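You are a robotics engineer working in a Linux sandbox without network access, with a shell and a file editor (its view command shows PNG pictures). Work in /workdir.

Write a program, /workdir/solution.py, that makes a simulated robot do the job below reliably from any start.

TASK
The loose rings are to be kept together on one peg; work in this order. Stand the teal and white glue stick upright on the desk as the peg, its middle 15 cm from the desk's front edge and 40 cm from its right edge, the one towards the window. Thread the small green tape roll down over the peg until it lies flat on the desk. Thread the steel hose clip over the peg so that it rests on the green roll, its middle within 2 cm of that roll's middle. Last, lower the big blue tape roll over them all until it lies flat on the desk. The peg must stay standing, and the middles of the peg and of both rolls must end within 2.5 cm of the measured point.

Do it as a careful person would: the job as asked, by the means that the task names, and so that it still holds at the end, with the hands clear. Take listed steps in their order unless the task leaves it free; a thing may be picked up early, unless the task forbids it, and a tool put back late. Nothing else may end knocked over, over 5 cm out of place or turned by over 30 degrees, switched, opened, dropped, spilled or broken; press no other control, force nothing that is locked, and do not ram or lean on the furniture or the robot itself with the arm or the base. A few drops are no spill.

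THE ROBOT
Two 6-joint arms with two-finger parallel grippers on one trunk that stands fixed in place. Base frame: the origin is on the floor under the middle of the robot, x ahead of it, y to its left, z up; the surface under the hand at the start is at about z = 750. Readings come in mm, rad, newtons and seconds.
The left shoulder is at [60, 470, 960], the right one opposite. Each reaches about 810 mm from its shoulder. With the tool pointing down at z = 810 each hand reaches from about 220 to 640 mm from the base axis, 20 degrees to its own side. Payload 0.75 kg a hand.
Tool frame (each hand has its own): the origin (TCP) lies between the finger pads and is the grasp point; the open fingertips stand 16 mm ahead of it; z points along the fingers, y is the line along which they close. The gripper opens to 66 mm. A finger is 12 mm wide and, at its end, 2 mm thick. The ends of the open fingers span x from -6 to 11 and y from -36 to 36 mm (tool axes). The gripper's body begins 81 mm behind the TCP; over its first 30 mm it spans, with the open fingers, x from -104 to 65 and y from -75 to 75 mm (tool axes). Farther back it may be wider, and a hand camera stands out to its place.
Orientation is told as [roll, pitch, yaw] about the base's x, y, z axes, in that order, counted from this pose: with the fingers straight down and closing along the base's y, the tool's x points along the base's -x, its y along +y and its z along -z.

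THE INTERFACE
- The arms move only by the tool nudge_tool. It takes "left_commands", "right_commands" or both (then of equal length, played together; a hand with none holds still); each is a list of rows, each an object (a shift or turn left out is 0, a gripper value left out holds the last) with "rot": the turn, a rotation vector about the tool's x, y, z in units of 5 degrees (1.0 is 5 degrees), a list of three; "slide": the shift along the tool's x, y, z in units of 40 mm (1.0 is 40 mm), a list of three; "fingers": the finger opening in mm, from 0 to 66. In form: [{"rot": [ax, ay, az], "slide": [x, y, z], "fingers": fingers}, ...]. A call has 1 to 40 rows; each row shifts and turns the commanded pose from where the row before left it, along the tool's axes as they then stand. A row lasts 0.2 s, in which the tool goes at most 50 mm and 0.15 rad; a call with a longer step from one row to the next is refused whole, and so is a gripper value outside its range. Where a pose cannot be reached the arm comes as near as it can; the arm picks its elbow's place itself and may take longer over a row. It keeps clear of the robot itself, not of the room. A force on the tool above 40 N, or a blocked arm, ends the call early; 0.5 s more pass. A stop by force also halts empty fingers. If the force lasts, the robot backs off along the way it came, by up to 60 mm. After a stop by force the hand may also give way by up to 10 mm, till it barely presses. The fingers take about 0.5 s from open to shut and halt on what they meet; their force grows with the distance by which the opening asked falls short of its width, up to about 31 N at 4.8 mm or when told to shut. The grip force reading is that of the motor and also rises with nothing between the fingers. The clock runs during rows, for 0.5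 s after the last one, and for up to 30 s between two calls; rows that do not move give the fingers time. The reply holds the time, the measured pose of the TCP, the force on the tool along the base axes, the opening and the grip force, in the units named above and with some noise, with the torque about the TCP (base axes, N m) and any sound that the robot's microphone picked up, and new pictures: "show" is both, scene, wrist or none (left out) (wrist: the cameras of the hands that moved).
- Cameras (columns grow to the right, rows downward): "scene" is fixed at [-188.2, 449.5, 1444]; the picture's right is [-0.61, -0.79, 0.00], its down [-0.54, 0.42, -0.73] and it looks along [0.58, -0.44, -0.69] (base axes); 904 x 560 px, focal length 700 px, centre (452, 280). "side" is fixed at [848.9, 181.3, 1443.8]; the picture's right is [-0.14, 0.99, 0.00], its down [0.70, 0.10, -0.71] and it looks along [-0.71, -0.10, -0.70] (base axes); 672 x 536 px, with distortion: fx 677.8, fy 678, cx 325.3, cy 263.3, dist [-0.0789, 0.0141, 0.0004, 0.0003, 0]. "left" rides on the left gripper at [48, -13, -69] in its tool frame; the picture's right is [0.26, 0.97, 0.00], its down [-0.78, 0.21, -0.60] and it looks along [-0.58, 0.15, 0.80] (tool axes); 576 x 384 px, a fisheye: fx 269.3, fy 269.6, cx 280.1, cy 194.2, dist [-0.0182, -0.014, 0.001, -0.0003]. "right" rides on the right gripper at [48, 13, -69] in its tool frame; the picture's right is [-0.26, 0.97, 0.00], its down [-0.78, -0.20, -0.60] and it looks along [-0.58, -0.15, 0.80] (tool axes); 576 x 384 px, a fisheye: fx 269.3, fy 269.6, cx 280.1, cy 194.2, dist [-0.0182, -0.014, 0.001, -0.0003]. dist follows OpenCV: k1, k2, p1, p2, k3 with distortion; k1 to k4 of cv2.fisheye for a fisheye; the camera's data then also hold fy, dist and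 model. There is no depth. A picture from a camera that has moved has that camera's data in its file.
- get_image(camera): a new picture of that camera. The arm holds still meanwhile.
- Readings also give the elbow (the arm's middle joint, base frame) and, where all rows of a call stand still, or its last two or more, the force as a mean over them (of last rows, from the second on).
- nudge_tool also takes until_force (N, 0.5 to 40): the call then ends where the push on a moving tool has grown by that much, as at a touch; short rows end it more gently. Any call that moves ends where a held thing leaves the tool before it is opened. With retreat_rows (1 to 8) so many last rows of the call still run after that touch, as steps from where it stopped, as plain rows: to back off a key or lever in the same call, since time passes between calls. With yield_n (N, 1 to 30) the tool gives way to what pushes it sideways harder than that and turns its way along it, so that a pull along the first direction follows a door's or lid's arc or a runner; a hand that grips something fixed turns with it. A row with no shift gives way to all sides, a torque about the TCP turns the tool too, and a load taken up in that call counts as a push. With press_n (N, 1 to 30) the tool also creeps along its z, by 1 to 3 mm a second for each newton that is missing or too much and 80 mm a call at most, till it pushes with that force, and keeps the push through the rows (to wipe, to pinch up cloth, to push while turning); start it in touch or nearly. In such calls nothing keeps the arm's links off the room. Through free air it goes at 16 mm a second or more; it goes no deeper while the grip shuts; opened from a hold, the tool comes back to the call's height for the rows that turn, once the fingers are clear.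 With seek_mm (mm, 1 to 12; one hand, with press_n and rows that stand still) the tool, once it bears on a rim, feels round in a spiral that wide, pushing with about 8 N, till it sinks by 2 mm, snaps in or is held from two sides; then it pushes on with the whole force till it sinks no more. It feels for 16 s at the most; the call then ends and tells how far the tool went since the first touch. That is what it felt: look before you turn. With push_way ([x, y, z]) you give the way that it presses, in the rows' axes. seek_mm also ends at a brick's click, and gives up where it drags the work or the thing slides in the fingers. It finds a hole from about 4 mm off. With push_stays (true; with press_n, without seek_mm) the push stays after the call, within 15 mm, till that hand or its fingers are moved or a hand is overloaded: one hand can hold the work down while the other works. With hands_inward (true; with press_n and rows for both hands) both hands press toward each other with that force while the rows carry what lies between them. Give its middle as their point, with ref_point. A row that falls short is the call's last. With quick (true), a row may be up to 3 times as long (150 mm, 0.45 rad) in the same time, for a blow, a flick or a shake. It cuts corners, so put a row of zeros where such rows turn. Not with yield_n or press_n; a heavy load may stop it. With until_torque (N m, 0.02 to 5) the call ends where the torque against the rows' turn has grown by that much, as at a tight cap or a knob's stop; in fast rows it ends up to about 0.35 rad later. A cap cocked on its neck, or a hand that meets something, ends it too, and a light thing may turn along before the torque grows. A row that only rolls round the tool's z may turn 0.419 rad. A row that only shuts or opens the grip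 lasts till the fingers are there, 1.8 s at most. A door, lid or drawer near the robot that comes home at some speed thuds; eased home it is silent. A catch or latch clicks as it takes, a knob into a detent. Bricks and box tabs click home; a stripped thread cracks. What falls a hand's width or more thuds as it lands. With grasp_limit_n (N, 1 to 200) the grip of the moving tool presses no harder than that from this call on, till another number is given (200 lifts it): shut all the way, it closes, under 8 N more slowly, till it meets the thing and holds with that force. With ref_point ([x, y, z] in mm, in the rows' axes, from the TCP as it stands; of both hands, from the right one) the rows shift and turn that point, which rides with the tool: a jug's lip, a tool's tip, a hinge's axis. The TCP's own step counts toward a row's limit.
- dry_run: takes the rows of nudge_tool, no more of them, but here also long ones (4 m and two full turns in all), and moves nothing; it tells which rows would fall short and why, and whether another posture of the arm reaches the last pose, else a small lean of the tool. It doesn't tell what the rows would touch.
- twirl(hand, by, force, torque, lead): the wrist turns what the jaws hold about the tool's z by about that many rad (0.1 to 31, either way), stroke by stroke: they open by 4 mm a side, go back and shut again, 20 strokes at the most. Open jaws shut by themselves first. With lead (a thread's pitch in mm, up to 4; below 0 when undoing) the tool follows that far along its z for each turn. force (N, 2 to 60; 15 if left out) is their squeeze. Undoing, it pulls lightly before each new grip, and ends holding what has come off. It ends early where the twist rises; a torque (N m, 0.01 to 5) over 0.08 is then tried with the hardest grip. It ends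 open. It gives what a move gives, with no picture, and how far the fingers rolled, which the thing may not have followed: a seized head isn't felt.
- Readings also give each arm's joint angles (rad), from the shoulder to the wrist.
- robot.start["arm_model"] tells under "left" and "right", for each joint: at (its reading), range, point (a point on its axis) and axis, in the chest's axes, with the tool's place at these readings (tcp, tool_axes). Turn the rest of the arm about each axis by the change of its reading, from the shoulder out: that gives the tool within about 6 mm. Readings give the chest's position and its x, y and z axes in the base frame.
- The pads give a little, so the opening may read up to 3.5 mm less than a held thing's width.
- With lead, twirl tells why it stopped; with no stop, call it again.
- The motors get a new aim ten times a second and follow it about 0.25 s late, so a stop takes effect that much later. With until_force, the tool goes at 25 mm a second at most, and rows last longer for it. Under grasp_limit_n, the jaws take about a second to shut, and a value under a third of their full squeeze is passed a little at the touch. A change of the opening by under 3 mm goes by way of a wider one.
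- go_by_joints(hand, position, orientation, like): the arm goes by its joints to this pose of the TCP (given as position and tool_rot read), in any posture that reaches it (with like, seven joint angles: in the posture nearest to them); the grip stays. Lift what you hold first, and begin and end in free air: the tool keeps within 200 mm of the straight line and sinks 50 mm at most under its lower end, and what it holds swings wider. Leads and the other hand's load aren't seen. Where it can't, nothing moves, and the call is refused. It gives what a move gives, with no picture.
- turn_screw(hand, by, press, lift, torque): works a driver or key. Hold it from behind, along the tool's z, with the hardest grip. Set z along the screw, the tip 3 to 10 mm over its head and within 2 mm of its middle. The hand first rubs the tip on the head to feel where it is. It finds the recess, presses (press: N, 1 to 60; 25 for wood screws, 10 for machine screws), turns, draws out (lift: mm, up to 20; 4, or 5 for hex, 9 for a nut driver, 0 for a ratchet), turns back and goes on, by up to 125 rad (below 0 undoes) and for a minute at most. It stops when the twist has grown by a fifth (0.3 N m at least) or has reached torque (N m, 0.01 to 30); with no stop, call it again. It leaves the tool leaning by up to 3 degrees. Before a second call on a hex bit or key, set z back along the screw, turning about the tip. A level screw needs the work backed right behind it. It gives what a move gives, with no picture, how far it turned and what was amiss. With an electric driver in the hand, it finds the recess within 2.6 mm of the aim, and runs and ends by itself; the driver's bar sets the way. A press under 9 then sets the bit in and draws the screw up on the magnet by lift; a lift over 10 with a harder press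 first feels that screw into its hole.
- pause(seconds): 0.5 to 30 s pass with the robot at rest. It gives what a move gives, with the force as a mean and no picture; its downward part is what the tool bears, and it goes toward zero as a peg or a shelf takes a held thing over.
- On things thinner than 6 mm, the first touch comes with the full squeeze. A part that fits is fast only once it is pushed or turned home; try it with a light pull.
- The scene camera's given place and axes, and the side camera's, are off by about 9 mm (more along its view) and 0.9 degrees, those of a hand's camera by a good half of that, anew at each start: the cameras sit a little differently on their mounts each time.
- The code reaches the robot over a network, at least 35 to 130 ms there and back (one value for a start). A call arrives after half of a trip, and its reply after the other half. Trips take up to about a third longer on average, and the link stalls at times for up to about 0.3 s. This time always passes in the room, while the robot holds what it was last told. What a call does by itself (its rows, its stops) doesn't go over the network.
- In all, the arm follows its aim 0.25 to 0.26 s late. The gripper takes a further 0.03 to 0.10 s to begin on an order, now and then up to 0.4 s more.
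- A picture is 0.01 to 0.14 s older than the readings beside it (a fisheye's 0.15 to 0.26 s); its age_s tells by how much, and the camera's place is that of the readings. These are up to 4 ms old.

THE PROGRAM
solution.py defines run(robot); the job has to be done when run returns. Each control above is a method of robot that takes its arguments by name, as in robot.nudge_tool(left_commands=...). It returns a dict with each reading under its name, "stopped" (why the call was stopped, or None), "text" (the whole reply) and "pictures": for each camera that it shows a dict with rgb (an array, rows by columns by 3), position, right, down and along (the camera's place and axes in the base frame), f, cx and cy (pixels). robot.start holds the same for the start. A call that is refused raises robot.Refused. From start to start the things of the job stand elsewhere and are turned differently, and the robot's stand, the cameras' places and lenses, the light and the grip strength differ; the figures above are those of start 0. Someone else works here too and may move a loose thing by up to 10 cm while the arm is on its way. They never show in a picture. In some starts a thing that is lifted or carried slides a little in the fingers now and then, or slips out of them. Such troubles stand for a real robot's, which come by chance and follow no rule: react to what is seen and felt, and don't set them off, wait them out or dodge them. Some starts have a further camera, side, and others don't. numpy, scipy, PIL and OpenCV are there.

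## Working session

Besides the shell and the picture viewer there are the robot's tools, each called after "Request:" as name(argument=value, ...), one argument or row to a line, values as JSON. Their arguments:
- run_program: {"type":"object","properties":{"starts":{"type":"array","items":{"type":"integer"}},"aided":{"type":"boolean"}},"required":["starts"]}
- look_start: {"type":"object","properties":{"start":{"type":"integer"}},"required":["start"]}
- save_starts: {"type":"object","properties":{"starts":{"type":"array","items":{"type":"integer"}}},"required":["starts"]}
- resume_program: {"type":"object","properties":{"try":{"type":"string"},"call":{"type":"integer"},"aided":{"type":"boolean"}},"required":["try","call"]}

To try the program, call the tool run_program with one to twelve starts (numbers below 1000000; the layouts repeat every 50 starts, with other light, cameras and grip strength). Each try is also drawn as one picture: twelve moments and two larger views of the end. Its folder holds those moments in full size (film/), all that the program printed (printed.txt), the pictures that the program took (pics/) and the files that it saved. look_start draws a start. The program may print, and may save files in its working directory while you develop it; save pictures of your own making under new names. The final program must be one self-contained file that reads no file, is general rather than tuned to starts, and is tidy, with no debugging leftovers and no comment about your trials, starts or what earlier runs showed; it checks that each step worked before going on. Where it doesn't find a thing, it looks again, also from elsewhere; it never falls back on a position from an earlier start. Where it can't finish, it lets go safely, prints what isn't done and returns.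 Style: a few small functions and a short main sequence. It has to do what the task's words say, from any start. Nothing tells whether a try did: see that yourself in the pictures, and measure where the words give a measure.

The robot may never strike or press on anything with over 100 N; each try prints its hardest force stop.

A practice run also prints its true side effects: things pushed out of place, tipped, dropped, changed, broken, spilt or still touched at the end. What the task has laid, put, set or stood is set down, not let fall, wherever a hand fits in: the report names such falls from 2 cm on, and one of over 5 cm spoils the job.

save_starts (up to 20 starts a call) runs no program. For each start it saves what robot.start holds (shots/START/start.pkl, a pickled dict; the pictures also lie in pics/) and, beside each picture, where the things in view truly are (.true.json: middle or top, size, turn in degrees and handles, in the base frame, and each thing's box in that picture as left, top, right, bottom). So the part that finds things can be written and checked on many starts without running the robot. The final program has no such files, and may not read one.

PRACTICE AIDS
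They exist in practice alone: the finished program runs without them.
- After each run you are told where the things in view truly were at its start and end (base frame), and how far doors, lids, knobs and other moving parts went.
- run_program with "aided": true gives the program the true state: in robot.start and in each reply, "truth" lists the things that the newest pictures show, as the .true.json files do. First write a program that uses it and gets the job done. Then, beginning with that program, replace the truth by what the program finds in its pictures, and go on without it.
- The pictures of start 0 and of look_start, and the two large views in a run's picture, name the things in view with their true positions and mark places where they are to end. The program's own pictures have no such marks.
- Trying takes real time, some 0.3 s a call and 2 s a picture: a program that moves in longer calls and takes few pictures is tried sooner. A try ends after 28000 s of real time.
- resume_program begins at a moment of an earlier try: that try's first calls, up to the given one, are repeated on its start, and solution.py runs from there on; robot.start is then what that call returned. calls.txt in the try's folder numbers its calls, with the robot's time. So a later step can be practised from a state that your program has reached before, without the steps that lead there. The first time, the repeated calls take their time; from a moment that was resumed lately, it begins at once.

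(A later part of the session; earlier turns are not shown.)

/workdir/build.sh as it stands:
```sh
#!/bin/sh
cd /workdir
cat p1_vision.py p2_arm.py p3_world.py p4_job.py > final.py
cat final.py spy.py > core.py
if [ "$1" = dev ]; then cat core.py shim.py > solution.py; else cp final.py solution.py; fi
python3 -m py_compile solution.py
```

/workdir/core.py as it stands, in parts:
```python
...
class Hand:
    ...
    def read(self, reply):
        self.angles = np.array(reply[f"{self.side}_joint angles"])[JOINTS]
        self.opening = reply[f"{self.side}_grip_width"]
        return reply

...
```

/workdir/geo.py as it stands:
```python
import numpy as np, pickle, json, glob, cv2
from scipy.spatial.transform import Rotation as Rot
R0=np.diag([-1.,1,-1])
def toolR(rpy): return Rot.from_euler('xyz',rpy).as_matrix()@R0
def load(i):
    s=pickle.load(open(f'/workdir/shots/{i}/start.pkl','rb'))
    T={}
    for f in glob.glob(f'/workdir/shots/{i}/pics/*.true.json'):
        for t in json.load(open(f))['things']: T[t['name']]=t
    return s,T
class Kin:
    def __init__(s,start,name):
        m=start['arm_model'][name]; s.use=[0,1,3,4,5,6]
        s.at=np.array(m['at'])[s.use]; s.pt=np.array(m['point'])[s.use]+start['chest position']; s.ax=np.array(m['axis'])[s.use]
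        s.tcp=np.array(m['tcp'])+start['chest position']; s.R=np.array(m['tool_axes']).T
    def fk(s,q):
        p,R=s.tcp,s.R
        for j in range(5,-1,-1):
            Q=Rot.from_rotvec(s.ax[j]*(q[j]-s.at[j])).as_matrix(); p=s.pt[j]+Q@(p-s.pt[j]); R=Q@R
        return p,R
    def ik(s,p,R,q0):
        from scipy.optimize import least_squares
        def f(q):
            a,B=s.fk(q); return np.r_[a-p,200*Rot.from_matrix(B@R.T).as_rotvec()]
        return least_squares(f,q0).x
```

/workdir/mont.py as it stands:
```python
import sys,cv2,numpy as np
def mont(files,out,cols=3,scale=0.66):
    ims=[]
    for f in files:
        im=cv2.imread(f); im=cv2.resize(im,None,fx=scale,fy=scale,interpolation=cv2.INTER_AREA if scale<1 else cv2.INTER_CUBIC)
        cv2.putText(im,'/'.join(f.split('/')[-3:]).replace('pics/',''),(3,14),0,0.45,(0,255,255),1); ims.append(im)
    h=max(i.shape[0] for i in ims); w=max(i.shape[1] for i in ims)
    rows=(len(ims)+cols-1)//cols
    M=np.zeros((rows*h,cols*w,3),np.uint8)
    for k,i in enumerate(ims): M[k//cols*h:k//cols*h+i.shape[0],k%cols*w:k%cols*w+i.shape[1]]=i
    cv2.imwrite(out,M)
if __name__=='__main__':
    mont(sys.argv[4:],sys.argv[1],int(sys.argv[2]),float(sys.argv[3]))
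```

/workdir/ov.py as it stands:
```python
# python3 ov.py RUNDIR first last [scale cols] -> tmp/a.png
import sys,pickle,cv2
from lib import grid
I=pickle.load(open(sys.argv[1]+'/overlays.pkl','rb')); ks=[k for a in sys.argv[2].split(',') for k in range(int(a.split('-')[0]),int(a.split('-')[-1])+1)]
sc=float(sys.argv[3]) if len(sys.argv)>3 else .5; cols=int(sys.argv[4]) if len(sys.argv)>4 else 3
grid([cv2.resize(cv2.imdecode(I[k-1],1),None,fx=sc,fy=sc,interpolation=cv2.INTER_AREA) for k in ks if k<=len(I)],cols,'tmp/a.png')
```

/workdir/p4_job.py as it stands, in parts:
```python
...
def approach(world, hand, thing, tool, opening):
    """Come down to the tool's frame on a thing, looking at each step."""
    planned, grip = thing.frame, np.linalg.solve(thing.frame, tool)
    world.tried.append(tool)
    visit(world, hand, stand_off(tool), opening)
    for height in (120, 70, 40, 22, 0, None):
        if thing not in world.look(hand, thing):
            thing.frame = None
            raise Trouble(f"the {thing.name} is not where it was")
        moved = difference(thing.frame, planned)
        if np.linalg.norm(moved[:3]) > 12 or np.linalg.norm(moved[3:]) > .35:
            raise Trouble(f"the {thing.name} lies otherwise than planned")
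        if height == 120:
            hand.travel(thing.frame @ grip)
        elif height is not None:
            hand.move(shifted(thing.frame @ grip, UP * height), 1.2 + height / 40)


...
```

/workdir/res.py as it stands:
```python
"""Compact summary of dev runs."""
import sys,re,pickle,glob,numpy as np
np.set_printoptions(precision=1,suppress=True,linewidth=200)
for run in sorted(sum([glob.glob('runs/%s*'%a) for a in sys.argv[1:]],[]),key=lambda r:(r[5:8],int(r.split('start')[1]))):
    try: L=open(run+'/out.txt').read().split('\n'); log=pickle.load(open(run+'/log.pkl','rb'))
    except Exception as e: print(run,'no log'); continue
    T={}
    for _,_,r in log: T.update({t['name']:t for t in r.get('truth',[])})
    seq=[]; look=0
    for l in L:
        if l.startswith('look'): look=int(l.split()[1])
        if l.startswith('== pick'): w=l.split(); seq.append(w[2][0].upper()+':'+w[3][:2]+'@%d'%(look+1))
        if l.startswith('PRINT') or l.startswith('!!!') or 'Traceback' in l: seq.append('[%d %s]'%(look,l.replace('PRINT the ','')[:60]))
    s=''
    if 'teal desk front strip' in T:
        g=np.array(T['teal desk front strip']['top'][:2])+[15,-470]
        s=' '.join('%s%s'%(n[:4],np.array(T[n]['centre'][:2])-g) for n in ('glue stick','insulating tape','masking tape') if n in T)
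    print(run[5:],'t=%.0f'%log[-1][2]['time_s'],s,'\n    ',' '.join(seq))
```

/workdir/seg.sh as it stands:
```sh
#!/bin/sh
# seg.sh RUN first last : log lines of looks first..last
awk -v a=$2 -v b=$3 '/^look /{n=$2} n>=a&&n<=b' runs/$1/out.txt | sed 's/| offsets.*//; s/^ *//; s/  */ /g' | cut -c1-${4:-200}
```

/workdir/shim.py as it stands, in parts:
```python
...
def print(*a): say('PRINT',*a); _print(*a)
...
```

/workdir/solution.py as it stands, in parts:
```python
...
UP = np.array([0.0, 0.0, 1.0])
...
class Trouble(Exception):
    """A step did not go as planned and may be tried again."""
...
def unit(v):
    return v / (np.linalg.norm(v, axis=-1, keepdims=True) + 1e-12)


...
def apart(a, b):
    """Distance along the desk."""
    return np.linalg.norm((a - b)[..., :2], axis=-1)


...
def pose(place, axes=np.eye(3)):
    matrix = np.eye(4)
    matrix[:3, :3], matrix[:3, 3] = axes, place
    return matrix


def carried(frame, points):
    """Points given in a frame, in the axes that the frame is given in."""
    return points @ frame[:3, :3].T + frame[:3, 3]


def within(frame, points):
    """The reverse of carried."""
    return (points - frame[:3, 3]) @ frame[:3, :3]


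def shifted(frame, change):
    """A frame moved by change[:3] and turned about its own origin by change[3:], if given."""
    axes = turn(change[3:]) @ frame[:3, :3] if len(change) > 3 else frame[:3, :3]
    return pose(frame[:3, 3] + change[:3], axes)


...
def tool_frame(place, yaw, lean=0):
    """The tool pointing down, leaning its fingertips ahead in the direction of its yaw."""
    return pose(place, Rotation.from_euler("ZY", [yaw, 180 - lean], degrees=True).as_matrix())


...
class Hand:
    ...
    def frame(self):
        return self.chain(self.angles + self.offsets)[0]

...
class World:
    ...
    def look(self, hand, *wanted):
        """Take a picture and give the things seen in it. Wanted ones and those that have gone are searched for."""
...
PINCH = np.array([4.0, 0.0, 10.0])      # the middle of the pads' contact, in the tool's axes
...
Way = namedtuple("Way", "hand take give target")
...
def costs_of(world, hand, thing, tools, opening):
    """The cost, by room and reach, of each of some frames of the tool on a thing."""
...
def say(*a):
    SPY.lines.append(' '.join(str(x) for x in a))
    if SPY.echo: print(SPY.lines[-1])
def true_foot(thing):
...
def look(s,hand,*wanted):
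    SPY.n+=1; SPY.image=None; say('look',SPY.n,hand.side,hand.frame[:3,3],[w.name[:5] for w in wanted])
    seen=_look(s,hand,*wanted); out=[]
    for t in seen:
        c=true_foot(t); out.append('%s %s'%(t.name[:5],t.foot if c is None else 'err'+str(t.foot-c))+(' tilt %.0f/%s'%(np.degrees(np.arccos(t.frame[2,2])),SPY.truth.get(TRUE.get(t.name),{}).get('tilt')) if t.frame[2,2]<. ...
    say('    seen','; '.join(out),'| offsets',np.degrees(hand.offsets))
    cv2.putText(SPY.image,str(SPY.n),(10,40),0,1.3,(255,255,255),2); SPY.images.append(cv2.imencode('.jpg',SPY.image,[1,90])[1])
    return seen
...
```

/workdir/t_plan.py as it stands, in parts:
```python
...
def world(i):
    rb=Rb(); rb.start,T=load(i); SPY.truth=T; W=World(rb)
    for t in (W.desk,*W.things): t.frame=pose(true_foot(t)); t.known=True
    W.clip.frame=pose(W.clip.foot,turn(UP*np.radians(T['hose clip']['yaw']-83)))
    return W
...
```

```bash
cd /workdir && python3 res.py 037; grep -c "== drag" runs/037_start4*/out.txt; python3 - <<'EOF'
from geo import load
s,T=load(0)
for n in T:
    if 'bin' in n or 'tray' in n or 'box' in n or 'panel' in n or 'strip' in n: print(n,{k:v for k,v in T[n].items() if k in('centre','top','size','yaw')})
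EOF
```

```text
037_start45 t=351 glue[2. 0.] insu[3. 2.] mask[3. 4.] 
     R:gl@6 R:gr@21 R:ho@38 L:bl@54 R:bl@71 [87 PRINT The peg stands with all three rings on it.]
037_start49 t=398 glue[3. 1.] insu[5. 1.] mask[3. 4.] 
     R:gl@6 R:gr@21 [27 !!! stopped stopped in row 9 (right hand): the held thing le] [27 PRINT Trying again: the green tape roll slipped out of the f] R:gr@29 R:ho@46 L:bl@62 R:bl@79 [95 PRINT The peg stands with all three rings on it.]
runs/037_start45/out.txt:0
runs/037_start49/out.txt:0
teal desk front strip {'top': [385.0, 400.0, 750.0], 'size': [1320.0, 240.0], 'yaw': -90.0}
```

```bash
cd /workdir && cat > tight_fault.py <<'EOF'

# practice-only: push the clip up to the bins, and refuse each ring's grip until it has been drawn once
_advance,_plan,_drag=advance,plan,drag; _drawn=set(); _pushed=[]
def plan(world,hands,thing,targets):
    return _plan(world,hands,thing,targets) if thing is world.peg or thing in _drawn else None
def drag(world,ring,way):
    _drag(world,ring,way); _drawn.add(ring); say('== DRAWN',ring.name,ring.foot-way.target[:3,3],'true',true_foot(ring)-way.target[:3,3])
def advance(world,thing,*later):
    if thing is world.clip and not _pushed:
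        d,a,_=within(world.desk.frame,thing.foot); to=carried(world.desk.frame,np.array([226,np.clip(a+70,200,365),0])); way=unit((to-thing.foot)*[1,1,0])
        best=None
        for yaw in range(0,360,20):
            take=tool_frame(thing.foot+UP*10,yaw,15)@pose(-PINCH); tools=[shifted(take,way*l) for l in np.linspace(0,apart(to,thing.foot)+13,6)]
            c=costs_of(world,world.right,thing,tools,0).max()
            if best is None or c<best[0]: best=c,Way(world.right,take,tools[-1],pose(to,thing.frame[:3,:3]))
        say('== FAULT push',best[0],to)
        if best[0]<np.inf: _drag(world,thing,best[1])
        _pushed.append(1); say('== PUSHED',within(world.desk.frame,thing.foot),np.degrees(np.arctan2(thing.frame[1,0],thing.frame[0,0]))); return
    return _advance(world,thing,*later)
EOF
./build.sh dev && cat tight_fault.py >> solution.py && python3 -m py_compile solution.py
```

```text
(no output)
```

Request:
run_program(
  starts=[45],
  aided=true,
)

```text
start 45: the program ran to its end; ended at 594 s after 350 calls; force stops 0; side effects: none; picture: runs/038_start45/film.png
truly, at the start (base frame, mm): glue stick middle [464.0, 22.0, 798.0], turned -74.0 degrees; teal desk front strip top [385.0, 350.0, 750.0], turned -90.0 degrees; insulating tape middle [305.0, 57.0, 759.0], turned -109.0 degrees; hose clip middle [410.0, -302.0, 756.0], turned -128.0 degrees; masking tape middle [340.0, 288.0, 762.0], turned -127.0 degrees; mode dial middle [546.0, 131.0, 802.0], turned to 0.0 degrees (shut 0.0, open 60.0); speed dial middle [546.0, 196.0, 802.0], turned to 90.0 degrees (shut 0.0, open 180.0); rear belt selector middle [546.0, 262.0, 802.0], turned to 0.0 degrees (shut -45.0, open 45.0); blue-spot cap middle [561.0, 33.0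, 821.0], turned -90.0 degrees; emergency stop button middle [608.0, 129.0, 819.0], slid to 0.0 (shut 0.0, open 6.0); blue-topped cylinder middle [561.0, 33.0, 789.0], turned -90.0 degrees; reset button middle [609.0, 180.0, 794.0], slid to -0.0 (shut 0.0, open 3.0); jog button middle [609.0, 215.0, 794.0], slid to -0.0 (shut 0.0, open 3.0); front belt selector middle [546.0, 328.0, 802.0], turned to 0.0 degrees (shut -45.0, open 45.0); green-spot cap middle [561.0, -39.0, 821.0], turned -40.0 degrees; yellow-spot cap middle [629.0, 33.0, 821.0], turned 10.0 degrees
truly, at the end (base frame, mm): glue stick middle [402.0, -115.0, 798.0], turned -34.0 degrees; teal desk front strip top [385.0, 350.0, 750.0], turned -90.0 degrees; insulating tape middle [401.0, -114.0, 759.0], turned -156.0 degrees; hose clip middle [400.0, -118.0, 775.0], turned -49.0 degrees; masking tape middle [400.0, -113.0, 762.0], turned 152.0 degrees; front belt selector middle [546.0, 328.0, 802.0], turned to 0.0 degrees (shut -45.0, open 45.0); rear belt selector middle [546.0, 262.0, 802.0], turned to 0.0 degrees (shut -45.0, open 45.0); speed dial middle [546.0, 196.0, 802.0], turned to 90.0 degrees (shut 0.0, open 180.0); speed table note middle [569.0, 429.0, 751.0]; power switch middle [609.0, 340.0, 796.0], turned to 11.0 degrees (shut -11.0, open 11.0); reject bin middle [595.0, -285.0, 775.0], turned -90.0 degrees; mode dial middle [546.0, 131.0, 802.0], turned to 0.0 degrees (shut 0.0, open 60.0); jog button middle [609.0, 215.0, 794.0], slid to -0.0 (shut 0.0, open 3.0); reset button middle [609.0, 180.0, 794.0], slid to -0.0 (shut 0.0, open 3.0); front drive wheel middle [641.0, 534.0, 801.0], turned to 0.0 degrees (shut 0.0, open 360.0); sensor lead middle [634.0, 522.0, 759.0]
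truly, parts that move: mode dial turns from 0 (shut) to 60 (open) degrees: 0 at the start, 0 to 0 on the way, 0 at the end; speed dial turns from 0 (shut) to 180 (open) degrees: 90 at the start, 90 to 90 on the way, 90 at the end; rear belt selector turns from -45 (shut) to 45 (open) degrees: 0 at the start, 0 to 0 on the way, 0 at the end; emergency stop button slides from 0 (shut) to 6 (open) mm: 0 at the start, 0 to 0 on the way, 0 at the end; reset button slides from 0 (shut) to 3 (open) mm: -0 at the start, -0 to -0 on the way, -0 at the end; jog button slides from 0 (shut) to 3 (open) mm: -0 at the start, -0 to -0 on the way, -0 at the end; front belt selector turns from -45 (shut) to 45 (open) degrees: 0 at the start, 0 to 0 on the way, 0 at the end; power switch turns from -11 (shut) to 11 (open) degrees: 11 at the start, 11 to 11 on the way, 11 at the end
Trying again: the green tape roll is not where it was.
Trying again: the blue tape roll is not where it was.
The peg stands with all three rings on it.
```

```bash
cd /workdir && python3 res.py 038; grep -n "^==\|PRINT\|!!!" runs/038_start45/out.txt | cut -c1-170; python3 - <<'EOF'
import pickle,numpy as np
np.set_printoptions(precision=1,suppress=True,linewidth=200)
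L=open('/workdir/runs/038_start45/out.txt').read().split('\n')
n=0;marks=[]
for l in L:
    if l.startswith('look'): n=int(l.split()[1])
    if l.startswith('== drag'): marks.append(n+1)
print(marks)
EOF
```

```text
038_start45 t=594 glue[2. 5.] insu[1. 6.] mask[0. 7.] 
     R:gl@6 [26 PRINT Trying again: the green tape roll is not where it was.] R:gr@35 R:ho@66 L:bl@89 R:bl@106 [111 PRINT Trying again: the blue tape roll is not where it was.] R:bl@114 [130 PRINT The peg stands with all three rings on it.]
43:== pick right glue stick [456.   21.  832.8] yaw 40 lean 25 call 12
80:== place right glue stick [ 395.7 -118.6  832.7] yaw 80 lean 25 call 32
133:== drag left green tape roll [303.7  54.6 773.3] yaw -40 lean 5 to [361.4  54.6 773.3] call 52
174:PRINT Trying again: the green tape roll is not where it was.
184:== drag left green tape roll [303.7  54.5 773.3] yaw -40 lean 5 to [361.4  54.5 773.3] call 70
232:== DRAWN green tape roll [ 1.  -3.1  0. ] true [ 9.7 -3.5 -0. ]
233:== pick right green tape roll [348.5  53.7 773.8] yaw 60 lean 20 call 89
278:== place right green tape roll [ 396.3 -115.4  773.6] yaw 10 lean 20 call 111
362:== FAULT push 0.6319398572724496 [ 472.3 -233.5  749.6]
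363:== drag right hose clip [ 411.  -304.1  770.6] yaw -0 lean 15 to [ 482.2 -223.8  770.6] call 139
407:== PUSHED [230.4 282.5   0. ] -170.0
408:== drag right hose clip [ 475.6 -235.1  769.9] yaw -0 lean 5 to [ 414.6 -235.1  769.9] call 160
447:== DRAWN hose clip [-1.6  1.8 -0. ] true [3.  0.4 0.4]
448:== pick right hose clip [ 427.8 -232.2  769.8] yaw 20 lean 5 call 178
491:== place right hose clip [ 398.5 -112.1  789.2] yaw 40 lean 5 call 195
563:== drag left blue tape roll [339.7 282.7 780. ] yaw -20 lean -10 to [407.7 243.5 780. ] call 216
601:== DRAWN blue tape roll [ 5.   2.3 -0. ] true [13.8  2.3  0.2]
602:== pick left blue tape roll [395.6 220.2 781.5] yaw 20 lean 20 call 236
636:== place left blue tape roll [320.1 -19.7 781.4] yaw -40 lean 20 call 252
717:== pick right blue tape roll [318.9  51.2 781.4] yaw 40 lean 25 call 277
761:PRINT Trying again: the blue tape roll is not where it was.
776:== pick right blue tape roll [314.2  46.5 781.8] yaw 50 lean 20 call 303
819:== place right blue tape roll [378.  -67.2 781.9] yaw 20 lean 20 call 323
900:PRINT The peg stands with all three rings on it.
[21, 28, 52, 59, 82]
```

```bash
cd /workdir && ./seg.sh 038_start45 24 27 170; echo ...; ./seg.sh 038_start45 108 113 170; python3 ov.py 038_start45 24-26 0.5 3 && cp tmp/a.png tmp/b.png && python3 ov.py 038_start45 110-112 0.5 3 && python3 mont.py tmp/c.png 1 1 tmp/b.png tmp/a.png
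```

```text
look 24 left [304.3 54.7 813. ] ['green']
fit desk vis 0.77 match 0.88 shift [-0.1 -0.2 1. ] [-0.1 0.1 0.1]
fit glue s vis 0.18 match 0.14 shift [-0.9 -0.5 0. ] [ 0. -0. -0.]
fit green vis 0.89 match 0.76 shift [-0.2 0.2 -0.2] [ 0. -0. 0.]
seen desk err[-1.7 1.5 -0. ]; green err[-7.9 -0.8 0. ] 
glide left [303.5 54.2 795.4] yaw -40 lean 5 err [-1. 0.4 1.9] t=124
look 25 left [302.4 54.5 797.3] ['green']
fit desk vis 0.69 match 0.89 shift [ 0.3 -0. 0.5] [-0. 0.1 0.1]
fit green vis 0.80 match 0.75 shift [-0.3 0.3 0.2] [-0. -0. 0.]
seen desk err[-1.7 1.6 -0. ]; green err[-7.9 -0.9 0. ] 
glide left [303.5 54.1 773.4] yaw -40 lean 5 err [-1. 0.4 -1. ] t=127
look 26 left [302.5 54.5 772.4] ['green']
fit desk vis 0.54 match 0.86 shift [-0.6 0.1 -1.2] [0.1 0.1 0.1]
fit green vis 0.69 match 0.59 shift [-0.4 0.1 0.4] [0.1 0. 0. ]
best green 0.40 [295.7 56.8 750. ] 25762 0.3s
fit green vis 0.69 match 0.62 shift [ 1. -0.6 0.4] [0.1 0. 0. ]
seen desk err[-1.7 1.6 -0. ] 
PRINT Trying again: the green tape roll is not where it was.
glide left [302.6 54.7 900. ] yaw -40 lean 5 err [0.6 0.3 0.8] t=132
glide left [352.1 222.5 900. ] yaw -40 lean 0 err [ 0.5 -4.7 4.3] t=135
fingers 66 -> 65.8
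look 27 left [352.3 218.5 903.8] ['green']
fit desk vis 0.49 match 0.78 shift [ 0.2 -0.1 0. ] [-0. -0. -0.1]
fit blue t vis 0.58 match 0.90 shift [1.3 0.5 0.1] [-0. -0.1 -0. ]
best green 0.60 [298. 55.9 750. ] 21145 1.2s
fit green vis 0.88 match 0.82 shift [-0.5 0.7 0.4] [-0.1 0. -0. ]
seen desk err[-2. 1.8 -0. ]; blue err[-9. -0.4 -0.1]; green err[-7.7 -0.5 0. ] 
== drag left green tape roll [303.7 54.5 773.3] yaw -40 lean 5 to [361.4 54.5 773.3] call 70
glide left [295.2 61.6 900. ] yaw -40 lean 5 err [-1.4 1.9 -3.3] t=147
fingers 0 -> 0.0
...
look 108 right [320.1 52.3 851. ] ['blue ']
fit desk vis 0.13 match 1.00 shift [-0.1 0. -0. ] [-0. 0. -0.1]
fit green vis 0.14 match 0.93 shift [0.3 0.6 0.5] [ 0.1 -0. 0. ]
fit blue t vis 0.61 match 0.87 shift [ 0.8 0. -0.5] [ 0.1 -0.1 -0. ]
seen blue err[-6.4 -0.4 -0.5] 
glide right [318.8 50.8 821.3] yaw 40 lean 25 err [ 1.9 -0.4 -0. ] t=493
look 109 right [320.7 50.4 821.3] ['blue ']
fit desk vis 0.11 match 1.00 shift [-0.3 0. -0. ] [-0. 0. -0.1]
fit blue t vis 0.64 match 0.73 shift [ 0.8 -0.8 -1.6] [-0.2 0.1 -0. ]
seen blue err[-6.4 -0.4 -0.5] 
glide right [318.8 50.8 803.3] yaw 40 lean 25 err [-1.8 -0.6 0.3] t=496
glide right [318.8 50.8 803.3] yaw 40 lean 25 err [0.9 2. 0. ] t=497
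glide right [318.8 50.8 803.3] yaw 40 lean 25 err [ 1.2 -1. -2.5] t=498
look 110 right [320.1 49.8 800.8] ['blue ']
fit blue t vis 0.62 match 0.70 shift [ 0.6 -0.2 -0.3] [-0.2 -0.1 0. ]
seen blue err[-6.3 -0.4 -0.5] 
glide right [318.9 50.9 781.3] yaw 40 lean 25 err [-0.8 0.3 4.4] t=500
glide right [318.9 50.9 781.3] yaw 40 lean 25 err [1.7 0.1 0.1] t=501
glide right [318.9 50.9 781.3] yaw 40 lean 25 err [-0.6 -0.4 -2.2] t=502
look 111 right [318.3 50.5 779. ] ['blue ']
fit blue t vis 0.61 match 0.59 shift [ 0.4 0.2 -0.3] [-0.1 -0.1 0. ]
best blue t 0.55 [349.2 15.9 750. ] 20147 0.1s
fit blue t vis 0.61 match 0.57 shift [ 1. -0.1 -0.7] [-0.1 -0. 0. ]
seen 
PRINT Trying again: the blue tape roll is not where it was.
glide right [318.4 50.9 900. ] yaw 41 lean 25 err [-2.3 0.1 -1.5] t=507
glide right [ 300. -380. 980.] yaw 20 lean 0 err [-5.3 4.7 2.2] t=513
glide left [312.8 261.4 900. ] yaw -20 lean 0 err [-0.6 1.2 -2.3] t=515
fingers 66 -> 65.5
look 112 left [312.9 261.3 897.1] ['blue ']
fit desk vis 0.44 match 0.98 shift [-3.5 0. -0.6] [ 0. 0.1 -0.2]
best blue t 0.07 [362.6 51.4 750. ] 25196 0.1s
seen desk err[-0.9 0.8 0. ] 
glide left [354.4 61.8 900. ] yaw -40 lean 0 err [1.8 2.5 0. ] t=520
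look 113 left [356.2 64.3 900. ] ['blue ']
fit desk vis 0.46 match 0.83 shift [ 1. 0.4 -0.7] [ 0. -0. 0.1]
best blue t 0.67 [349.7 16.2 750. ] 20583 0.1s
fit blue t vis 0.92 match 0.98 shift [-0.1 0.3 -0.9] [0. 0. 0.]
seen desk err[-0.9 0.8 0. ]; blue err[-6.2 0.2 -0. ] 
== pick right blue tape roll [314.2 46.5 781.8] yaw 50 lean 20 call 303
glide left [300. 380. 980.] yaw -20 lean 0 err [ 1.4 -3.9 2. ] t=526
glide right [288.2 15.5 900. ] yaw 50 lean 20 err [ 8.3 -2.8 -8.9] t=531Traceback (most recent call last):
  File "/workdir/ov.py", line 4, in <module>
    I=pickle.load(open(sys.argv[1]+'/overlays.pkl','rb')); ks=[k for a in sys.argv[2].split(',') for k in range(int(a.split('-')[0]),int(a.split('-')[-1])+1)]
                  ~~~~^^^^^^^^^^^^^^^^^^^^^^^^^^^^^^^^^^
FileNotFoundError: [Errno 2] No such file or directory: '038_start45/overlays.pkl'
```

View /workdir/tmp/c.png

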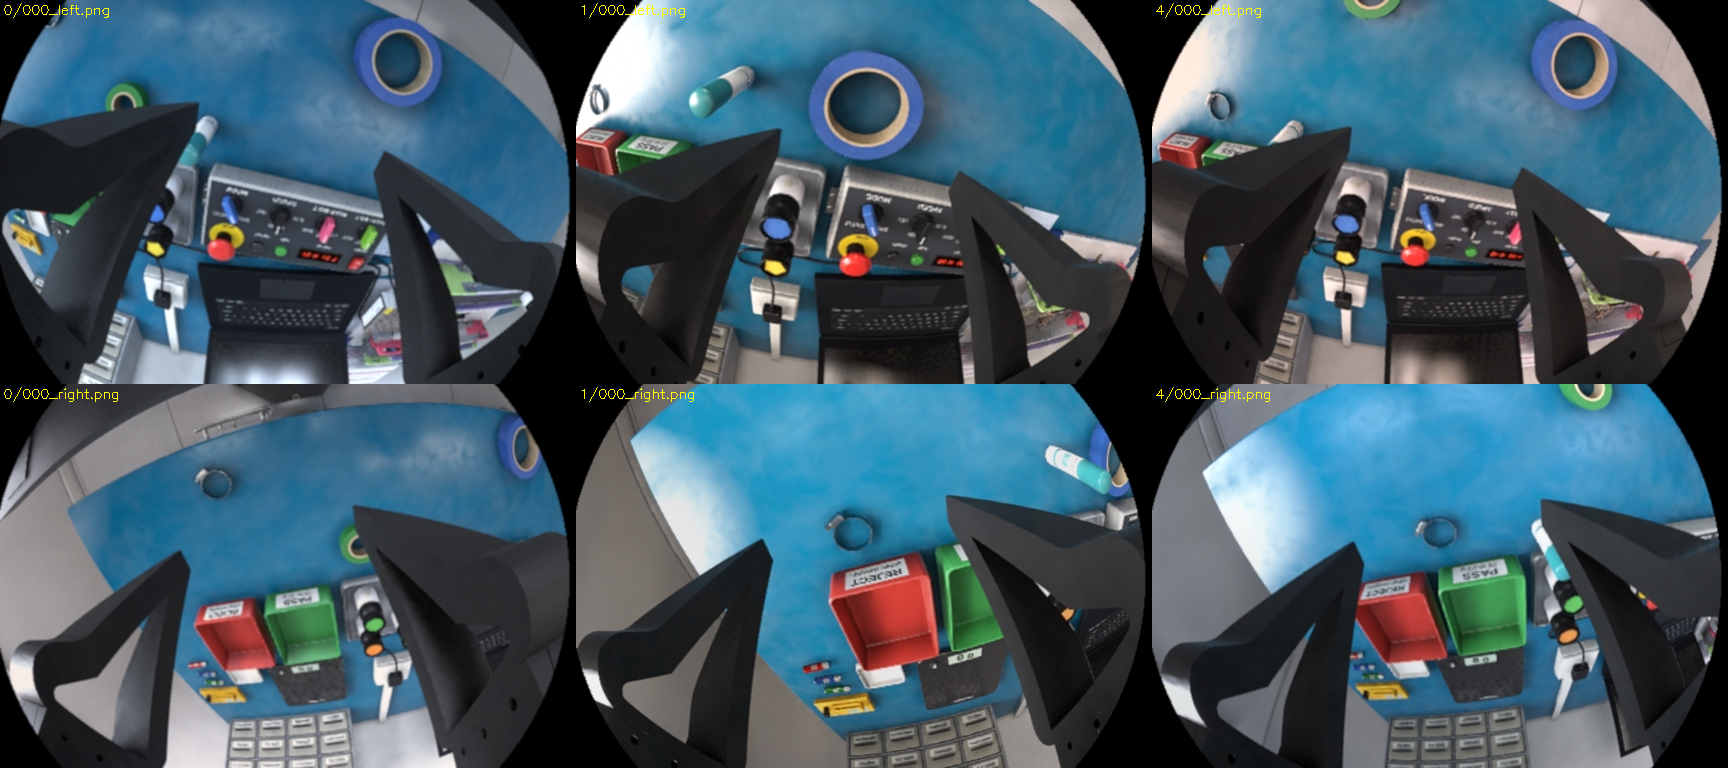

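```bash
cd /workdir && python3 ov.py runs/038_start45 25,26,108,111 0.6 2 && ls -la tmp/a.png
```

```text
-rw-r--r-- 1 agent agent 1286765 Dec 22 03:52 tmp/a.png
```

View /workdir/tmp/a.png

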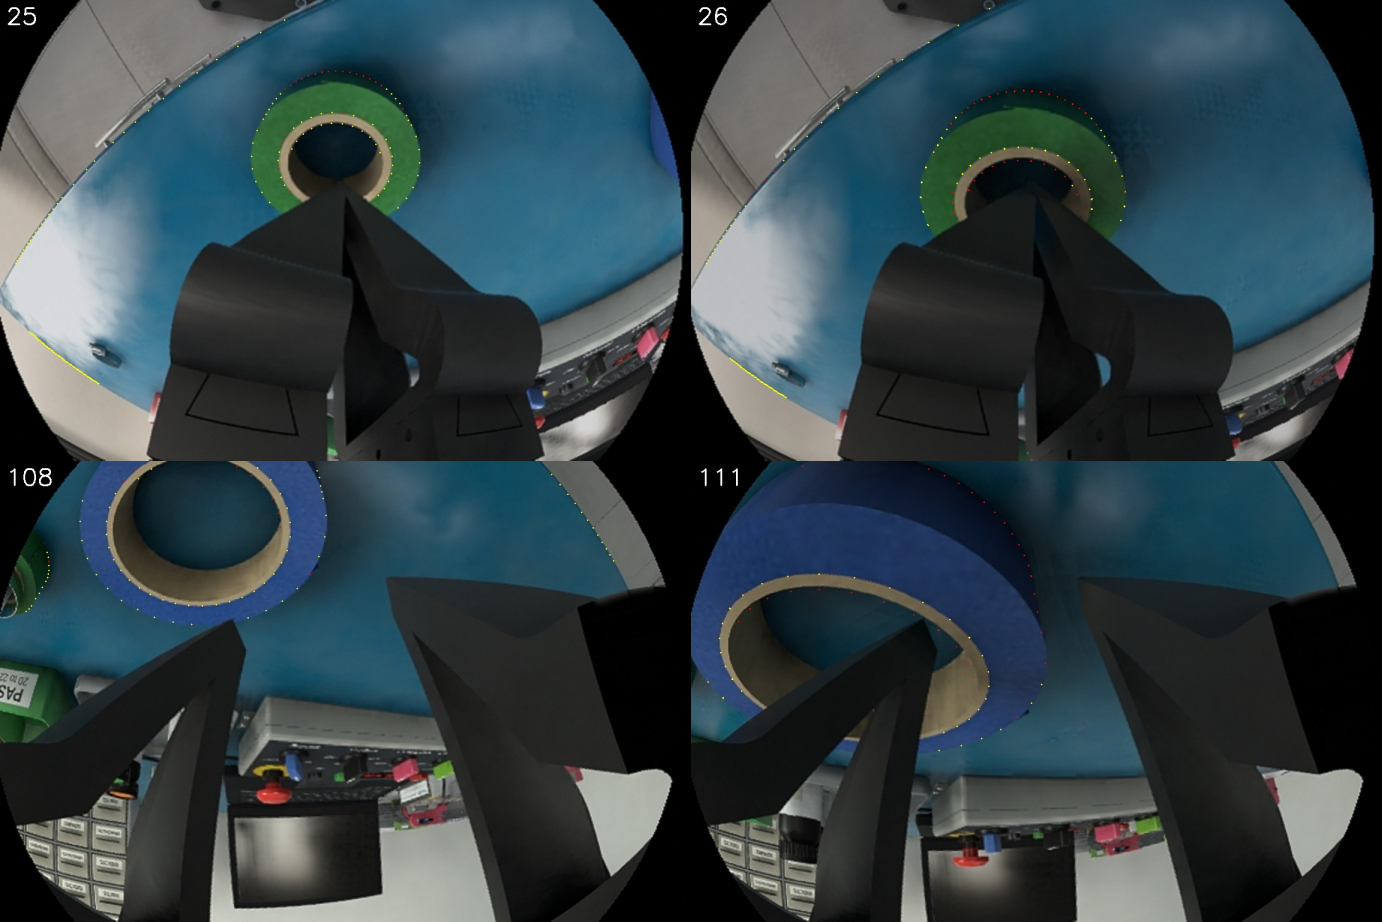

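```bash
cd /workdir && cat > t_steps.py <<'EOF'
import glob,sys,numpy as np,collections
np.set_printoptions(precision=2,suppress=True,linewidth=200)
S=collections.defaultdict(list)
for run in sorted(sum([glob.glob('runs/%s*'%a) for a in sys.argv[1:]],[])):
    try: L=open(run+'/out.txt').read().split('\n')
    except Exception: continue
    name=None
    for l in L:
        w=l.split()
        if l.startswith('== pick') or l.startswith('== drag'): name=w[3][:4]; k=0; got=True
        elif l.startswith('==') or l.startswith('PRINT'): name=None
        elif l.startswith('look'): k=k+1 if name else 0; got=False
        elif name and w[:1]==['fit'] and w[1][:4]==name and not got and k<=6:
            got=True; S[name,k].append((float(l.split('match')[1].split()[0]),run[5:]))
for key in sorted(S):
    v=sorted(S[key]); print(key,len(v),'median',v[len(v)//2][0],'lowest',' '.join('%.2f:%s'%(m,r.replace('start','')) for m,r in v[:5]))
EOF
python3 t_steps.py 016 021 026 027 034 037 038; for s in 40 43 44 46; do echo "-- $s"; head -c 400 runs/036_start$s/calls.txt | head -3; done
```

```text
('blue', 1) 84 median 0.98 lowest 0.87:034_71 0.89:021_28 0.89:034_71 0.89:038_45 0.90:034_81
('blue', 2) 84 median 0.98 lowest 0.82:034_31 0.84:034_71 0.89:027_9 0.90:021_34 0.90:038_45
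('blue', 3) 84 median 0.91 lowest 0.03:026_67 0.80:021_34 0.84:016_18 0.84:016_19 0.84:016_19
('blue', 4) 83 median 0.87 lowest 0.01:016_15 0.73:038_45 0.74:037_45 0.76:016_22 0.76:016_22
('blue', 5) 82 median 0.84 lowest 0.70:038_45 0.71:016_23 0.72:016_22 0.73:016_19 0.73:026_67
('blue', 6) 81 median 0.8 lowest 0.58:016_22 0.59:038_45 0.60:021_26 0.62:037_45 0.63:016_22
('glue', 1) 69 median 0.88 lowest 0.19:034_81 0.23:034_31 0.29:037_49 0.47:016_18 0.68:016_22
('glue', 2) 67 median 0.88 lowest 0.68:016_19 0.74:016_15 0.79:037_45 0.81:016_17 0.81:021_32
('glue', 3) 67 median 0.88 lowest 0.63:027_26 0.74:016_19 0.75:016_18 0.75:026_38 0.76:038_45
('glue', 4) 67 median 0.89 lowest 0.05:027_30 0.68:016_19 0.71:027_26 0.77:016_18 0.77:021_27
('glue', 5) 66 median 0.91 lowest 0.77:016_15 0.79:034_71 0.79:037_45 0.80:016_19 0.80:027_30
('glue', 6) 66 median 0.91 lowest 0.72:016_23 0.76:034_71 0.77:016_16 0.79:016_20 0.79:016_24
('gree', 1) 58 median 0.97 lowest 0.83:038_45 0.83:038_45 0.89:027_9 0.90:021_27 0.92:016_17
('gree', 2) 58 median 0.98 lowest 0.85:027_26 0.85:038_45 0.86:038_45 0.87:021_26 0.87:026_79
('gree', 3) 58 median 0.9 lowest 0.80:027_9 0.80:037_45 0.80:038_45 0.80:038_45 0.81:038_45
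('gree', 4) 58 median 0.87 lowest 0.01:021_30 0.02:026_38 0.03:016_17 0.04:016_22 0.72:038_45
('gree', 5) 54 median 0.85 lowest 0.64:038_45 0.72:026_38 0.75:027_9 0.75:038_45 0.77:016_15
('gree', 6) 54 median 0.84 lowest 0.59:038_45 0.61:038_45 0.71:016_17 0.71:021_34 0.74:016_15
('hose', 1) 74 median 0.96 lowest 0.80:016_20 0.80:021_28 0.84:026_36 0.86:034_71 0.88:016_21
('hose', 2) 59 median 0.98 lowest 0.69:016_20 0.73:016_21 0.78:021_28 0.80:034_71 0.82:021_29
('hose', 3) 59 median 0.94 lowest 0.73:016_23 0.80:021_28 0.80:021_29 0.82:016_21 0.84:026_36
('hose', 4) 59 median 0.92 lowest 0.02:021_27 0.02:026_36 0.84:016_20 0.84:021_35 0.86:016_21
('hose', 5) 55 median 0.96 lowest 0.82:021_28 0.84:034_71 0.86:016_18 0.86:021_35 0.86:034_71
('hose', 6) 46 median 0.96 lowest 0.82:034_71 0.85:021_35 0.86:016_23 0.88:016_20 0.88:021_29
-- 40
1 3.9 s nudge_tool
2 8.9 s nudge_tool
3 9.7 s nudge_tool
-- 43
1 3.5 s nudge_tool
2 8.6 s nudge_tool
3 9.4 s nudge_tool
-- 44
1 3.1 s nudge_tool
2 8.1 s nudge_tool
3 8.9 s nudge_tool
-- 46
1 3.3 s nudge_tool
2 8.4 s nudge_tool
3 9.2 s nudge_tool
```

```bash
cd /workdir && python3 - <<'EOF'
s=open('p4_job.py').read()
def rep(a,b):
    global s
    assert s.count(a)==1,a
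    s=s.replace(a,b)
rep('''    """Come down to the tool's frame on a thing, looking at each step."""''','''    """Come down to the tool's frame on a thing, looking at each step; the hand's shadow may spoil the last look."""''')
rep('''        if thing not in world.look(hand, thing):
            thing.frame = None
            raise Trouble(f"the {thing.name} is not where it was")''','''        if thing not in world.look(hand, thing) and (thing.frame is None or height is not None):
            thing.frame = None
            raise Trouble(f"the {thing.name} is not where it was")''')
open('p4_job.py','w').write(s)
t=open('tight_fault.py').read()
t=t.replace("if thing is world.peg or thing in _drawn else None","if thing is not world.clip or thing in _drawn else None")
open('tight_fault.py','w').write(t)
EOF
./build.sh && awk 'length>120' solution.py; ./build.sh dev && cat tight_fault.py >> solution.py && python3 -m py_compile solution.py
```

```text
(no output)
```

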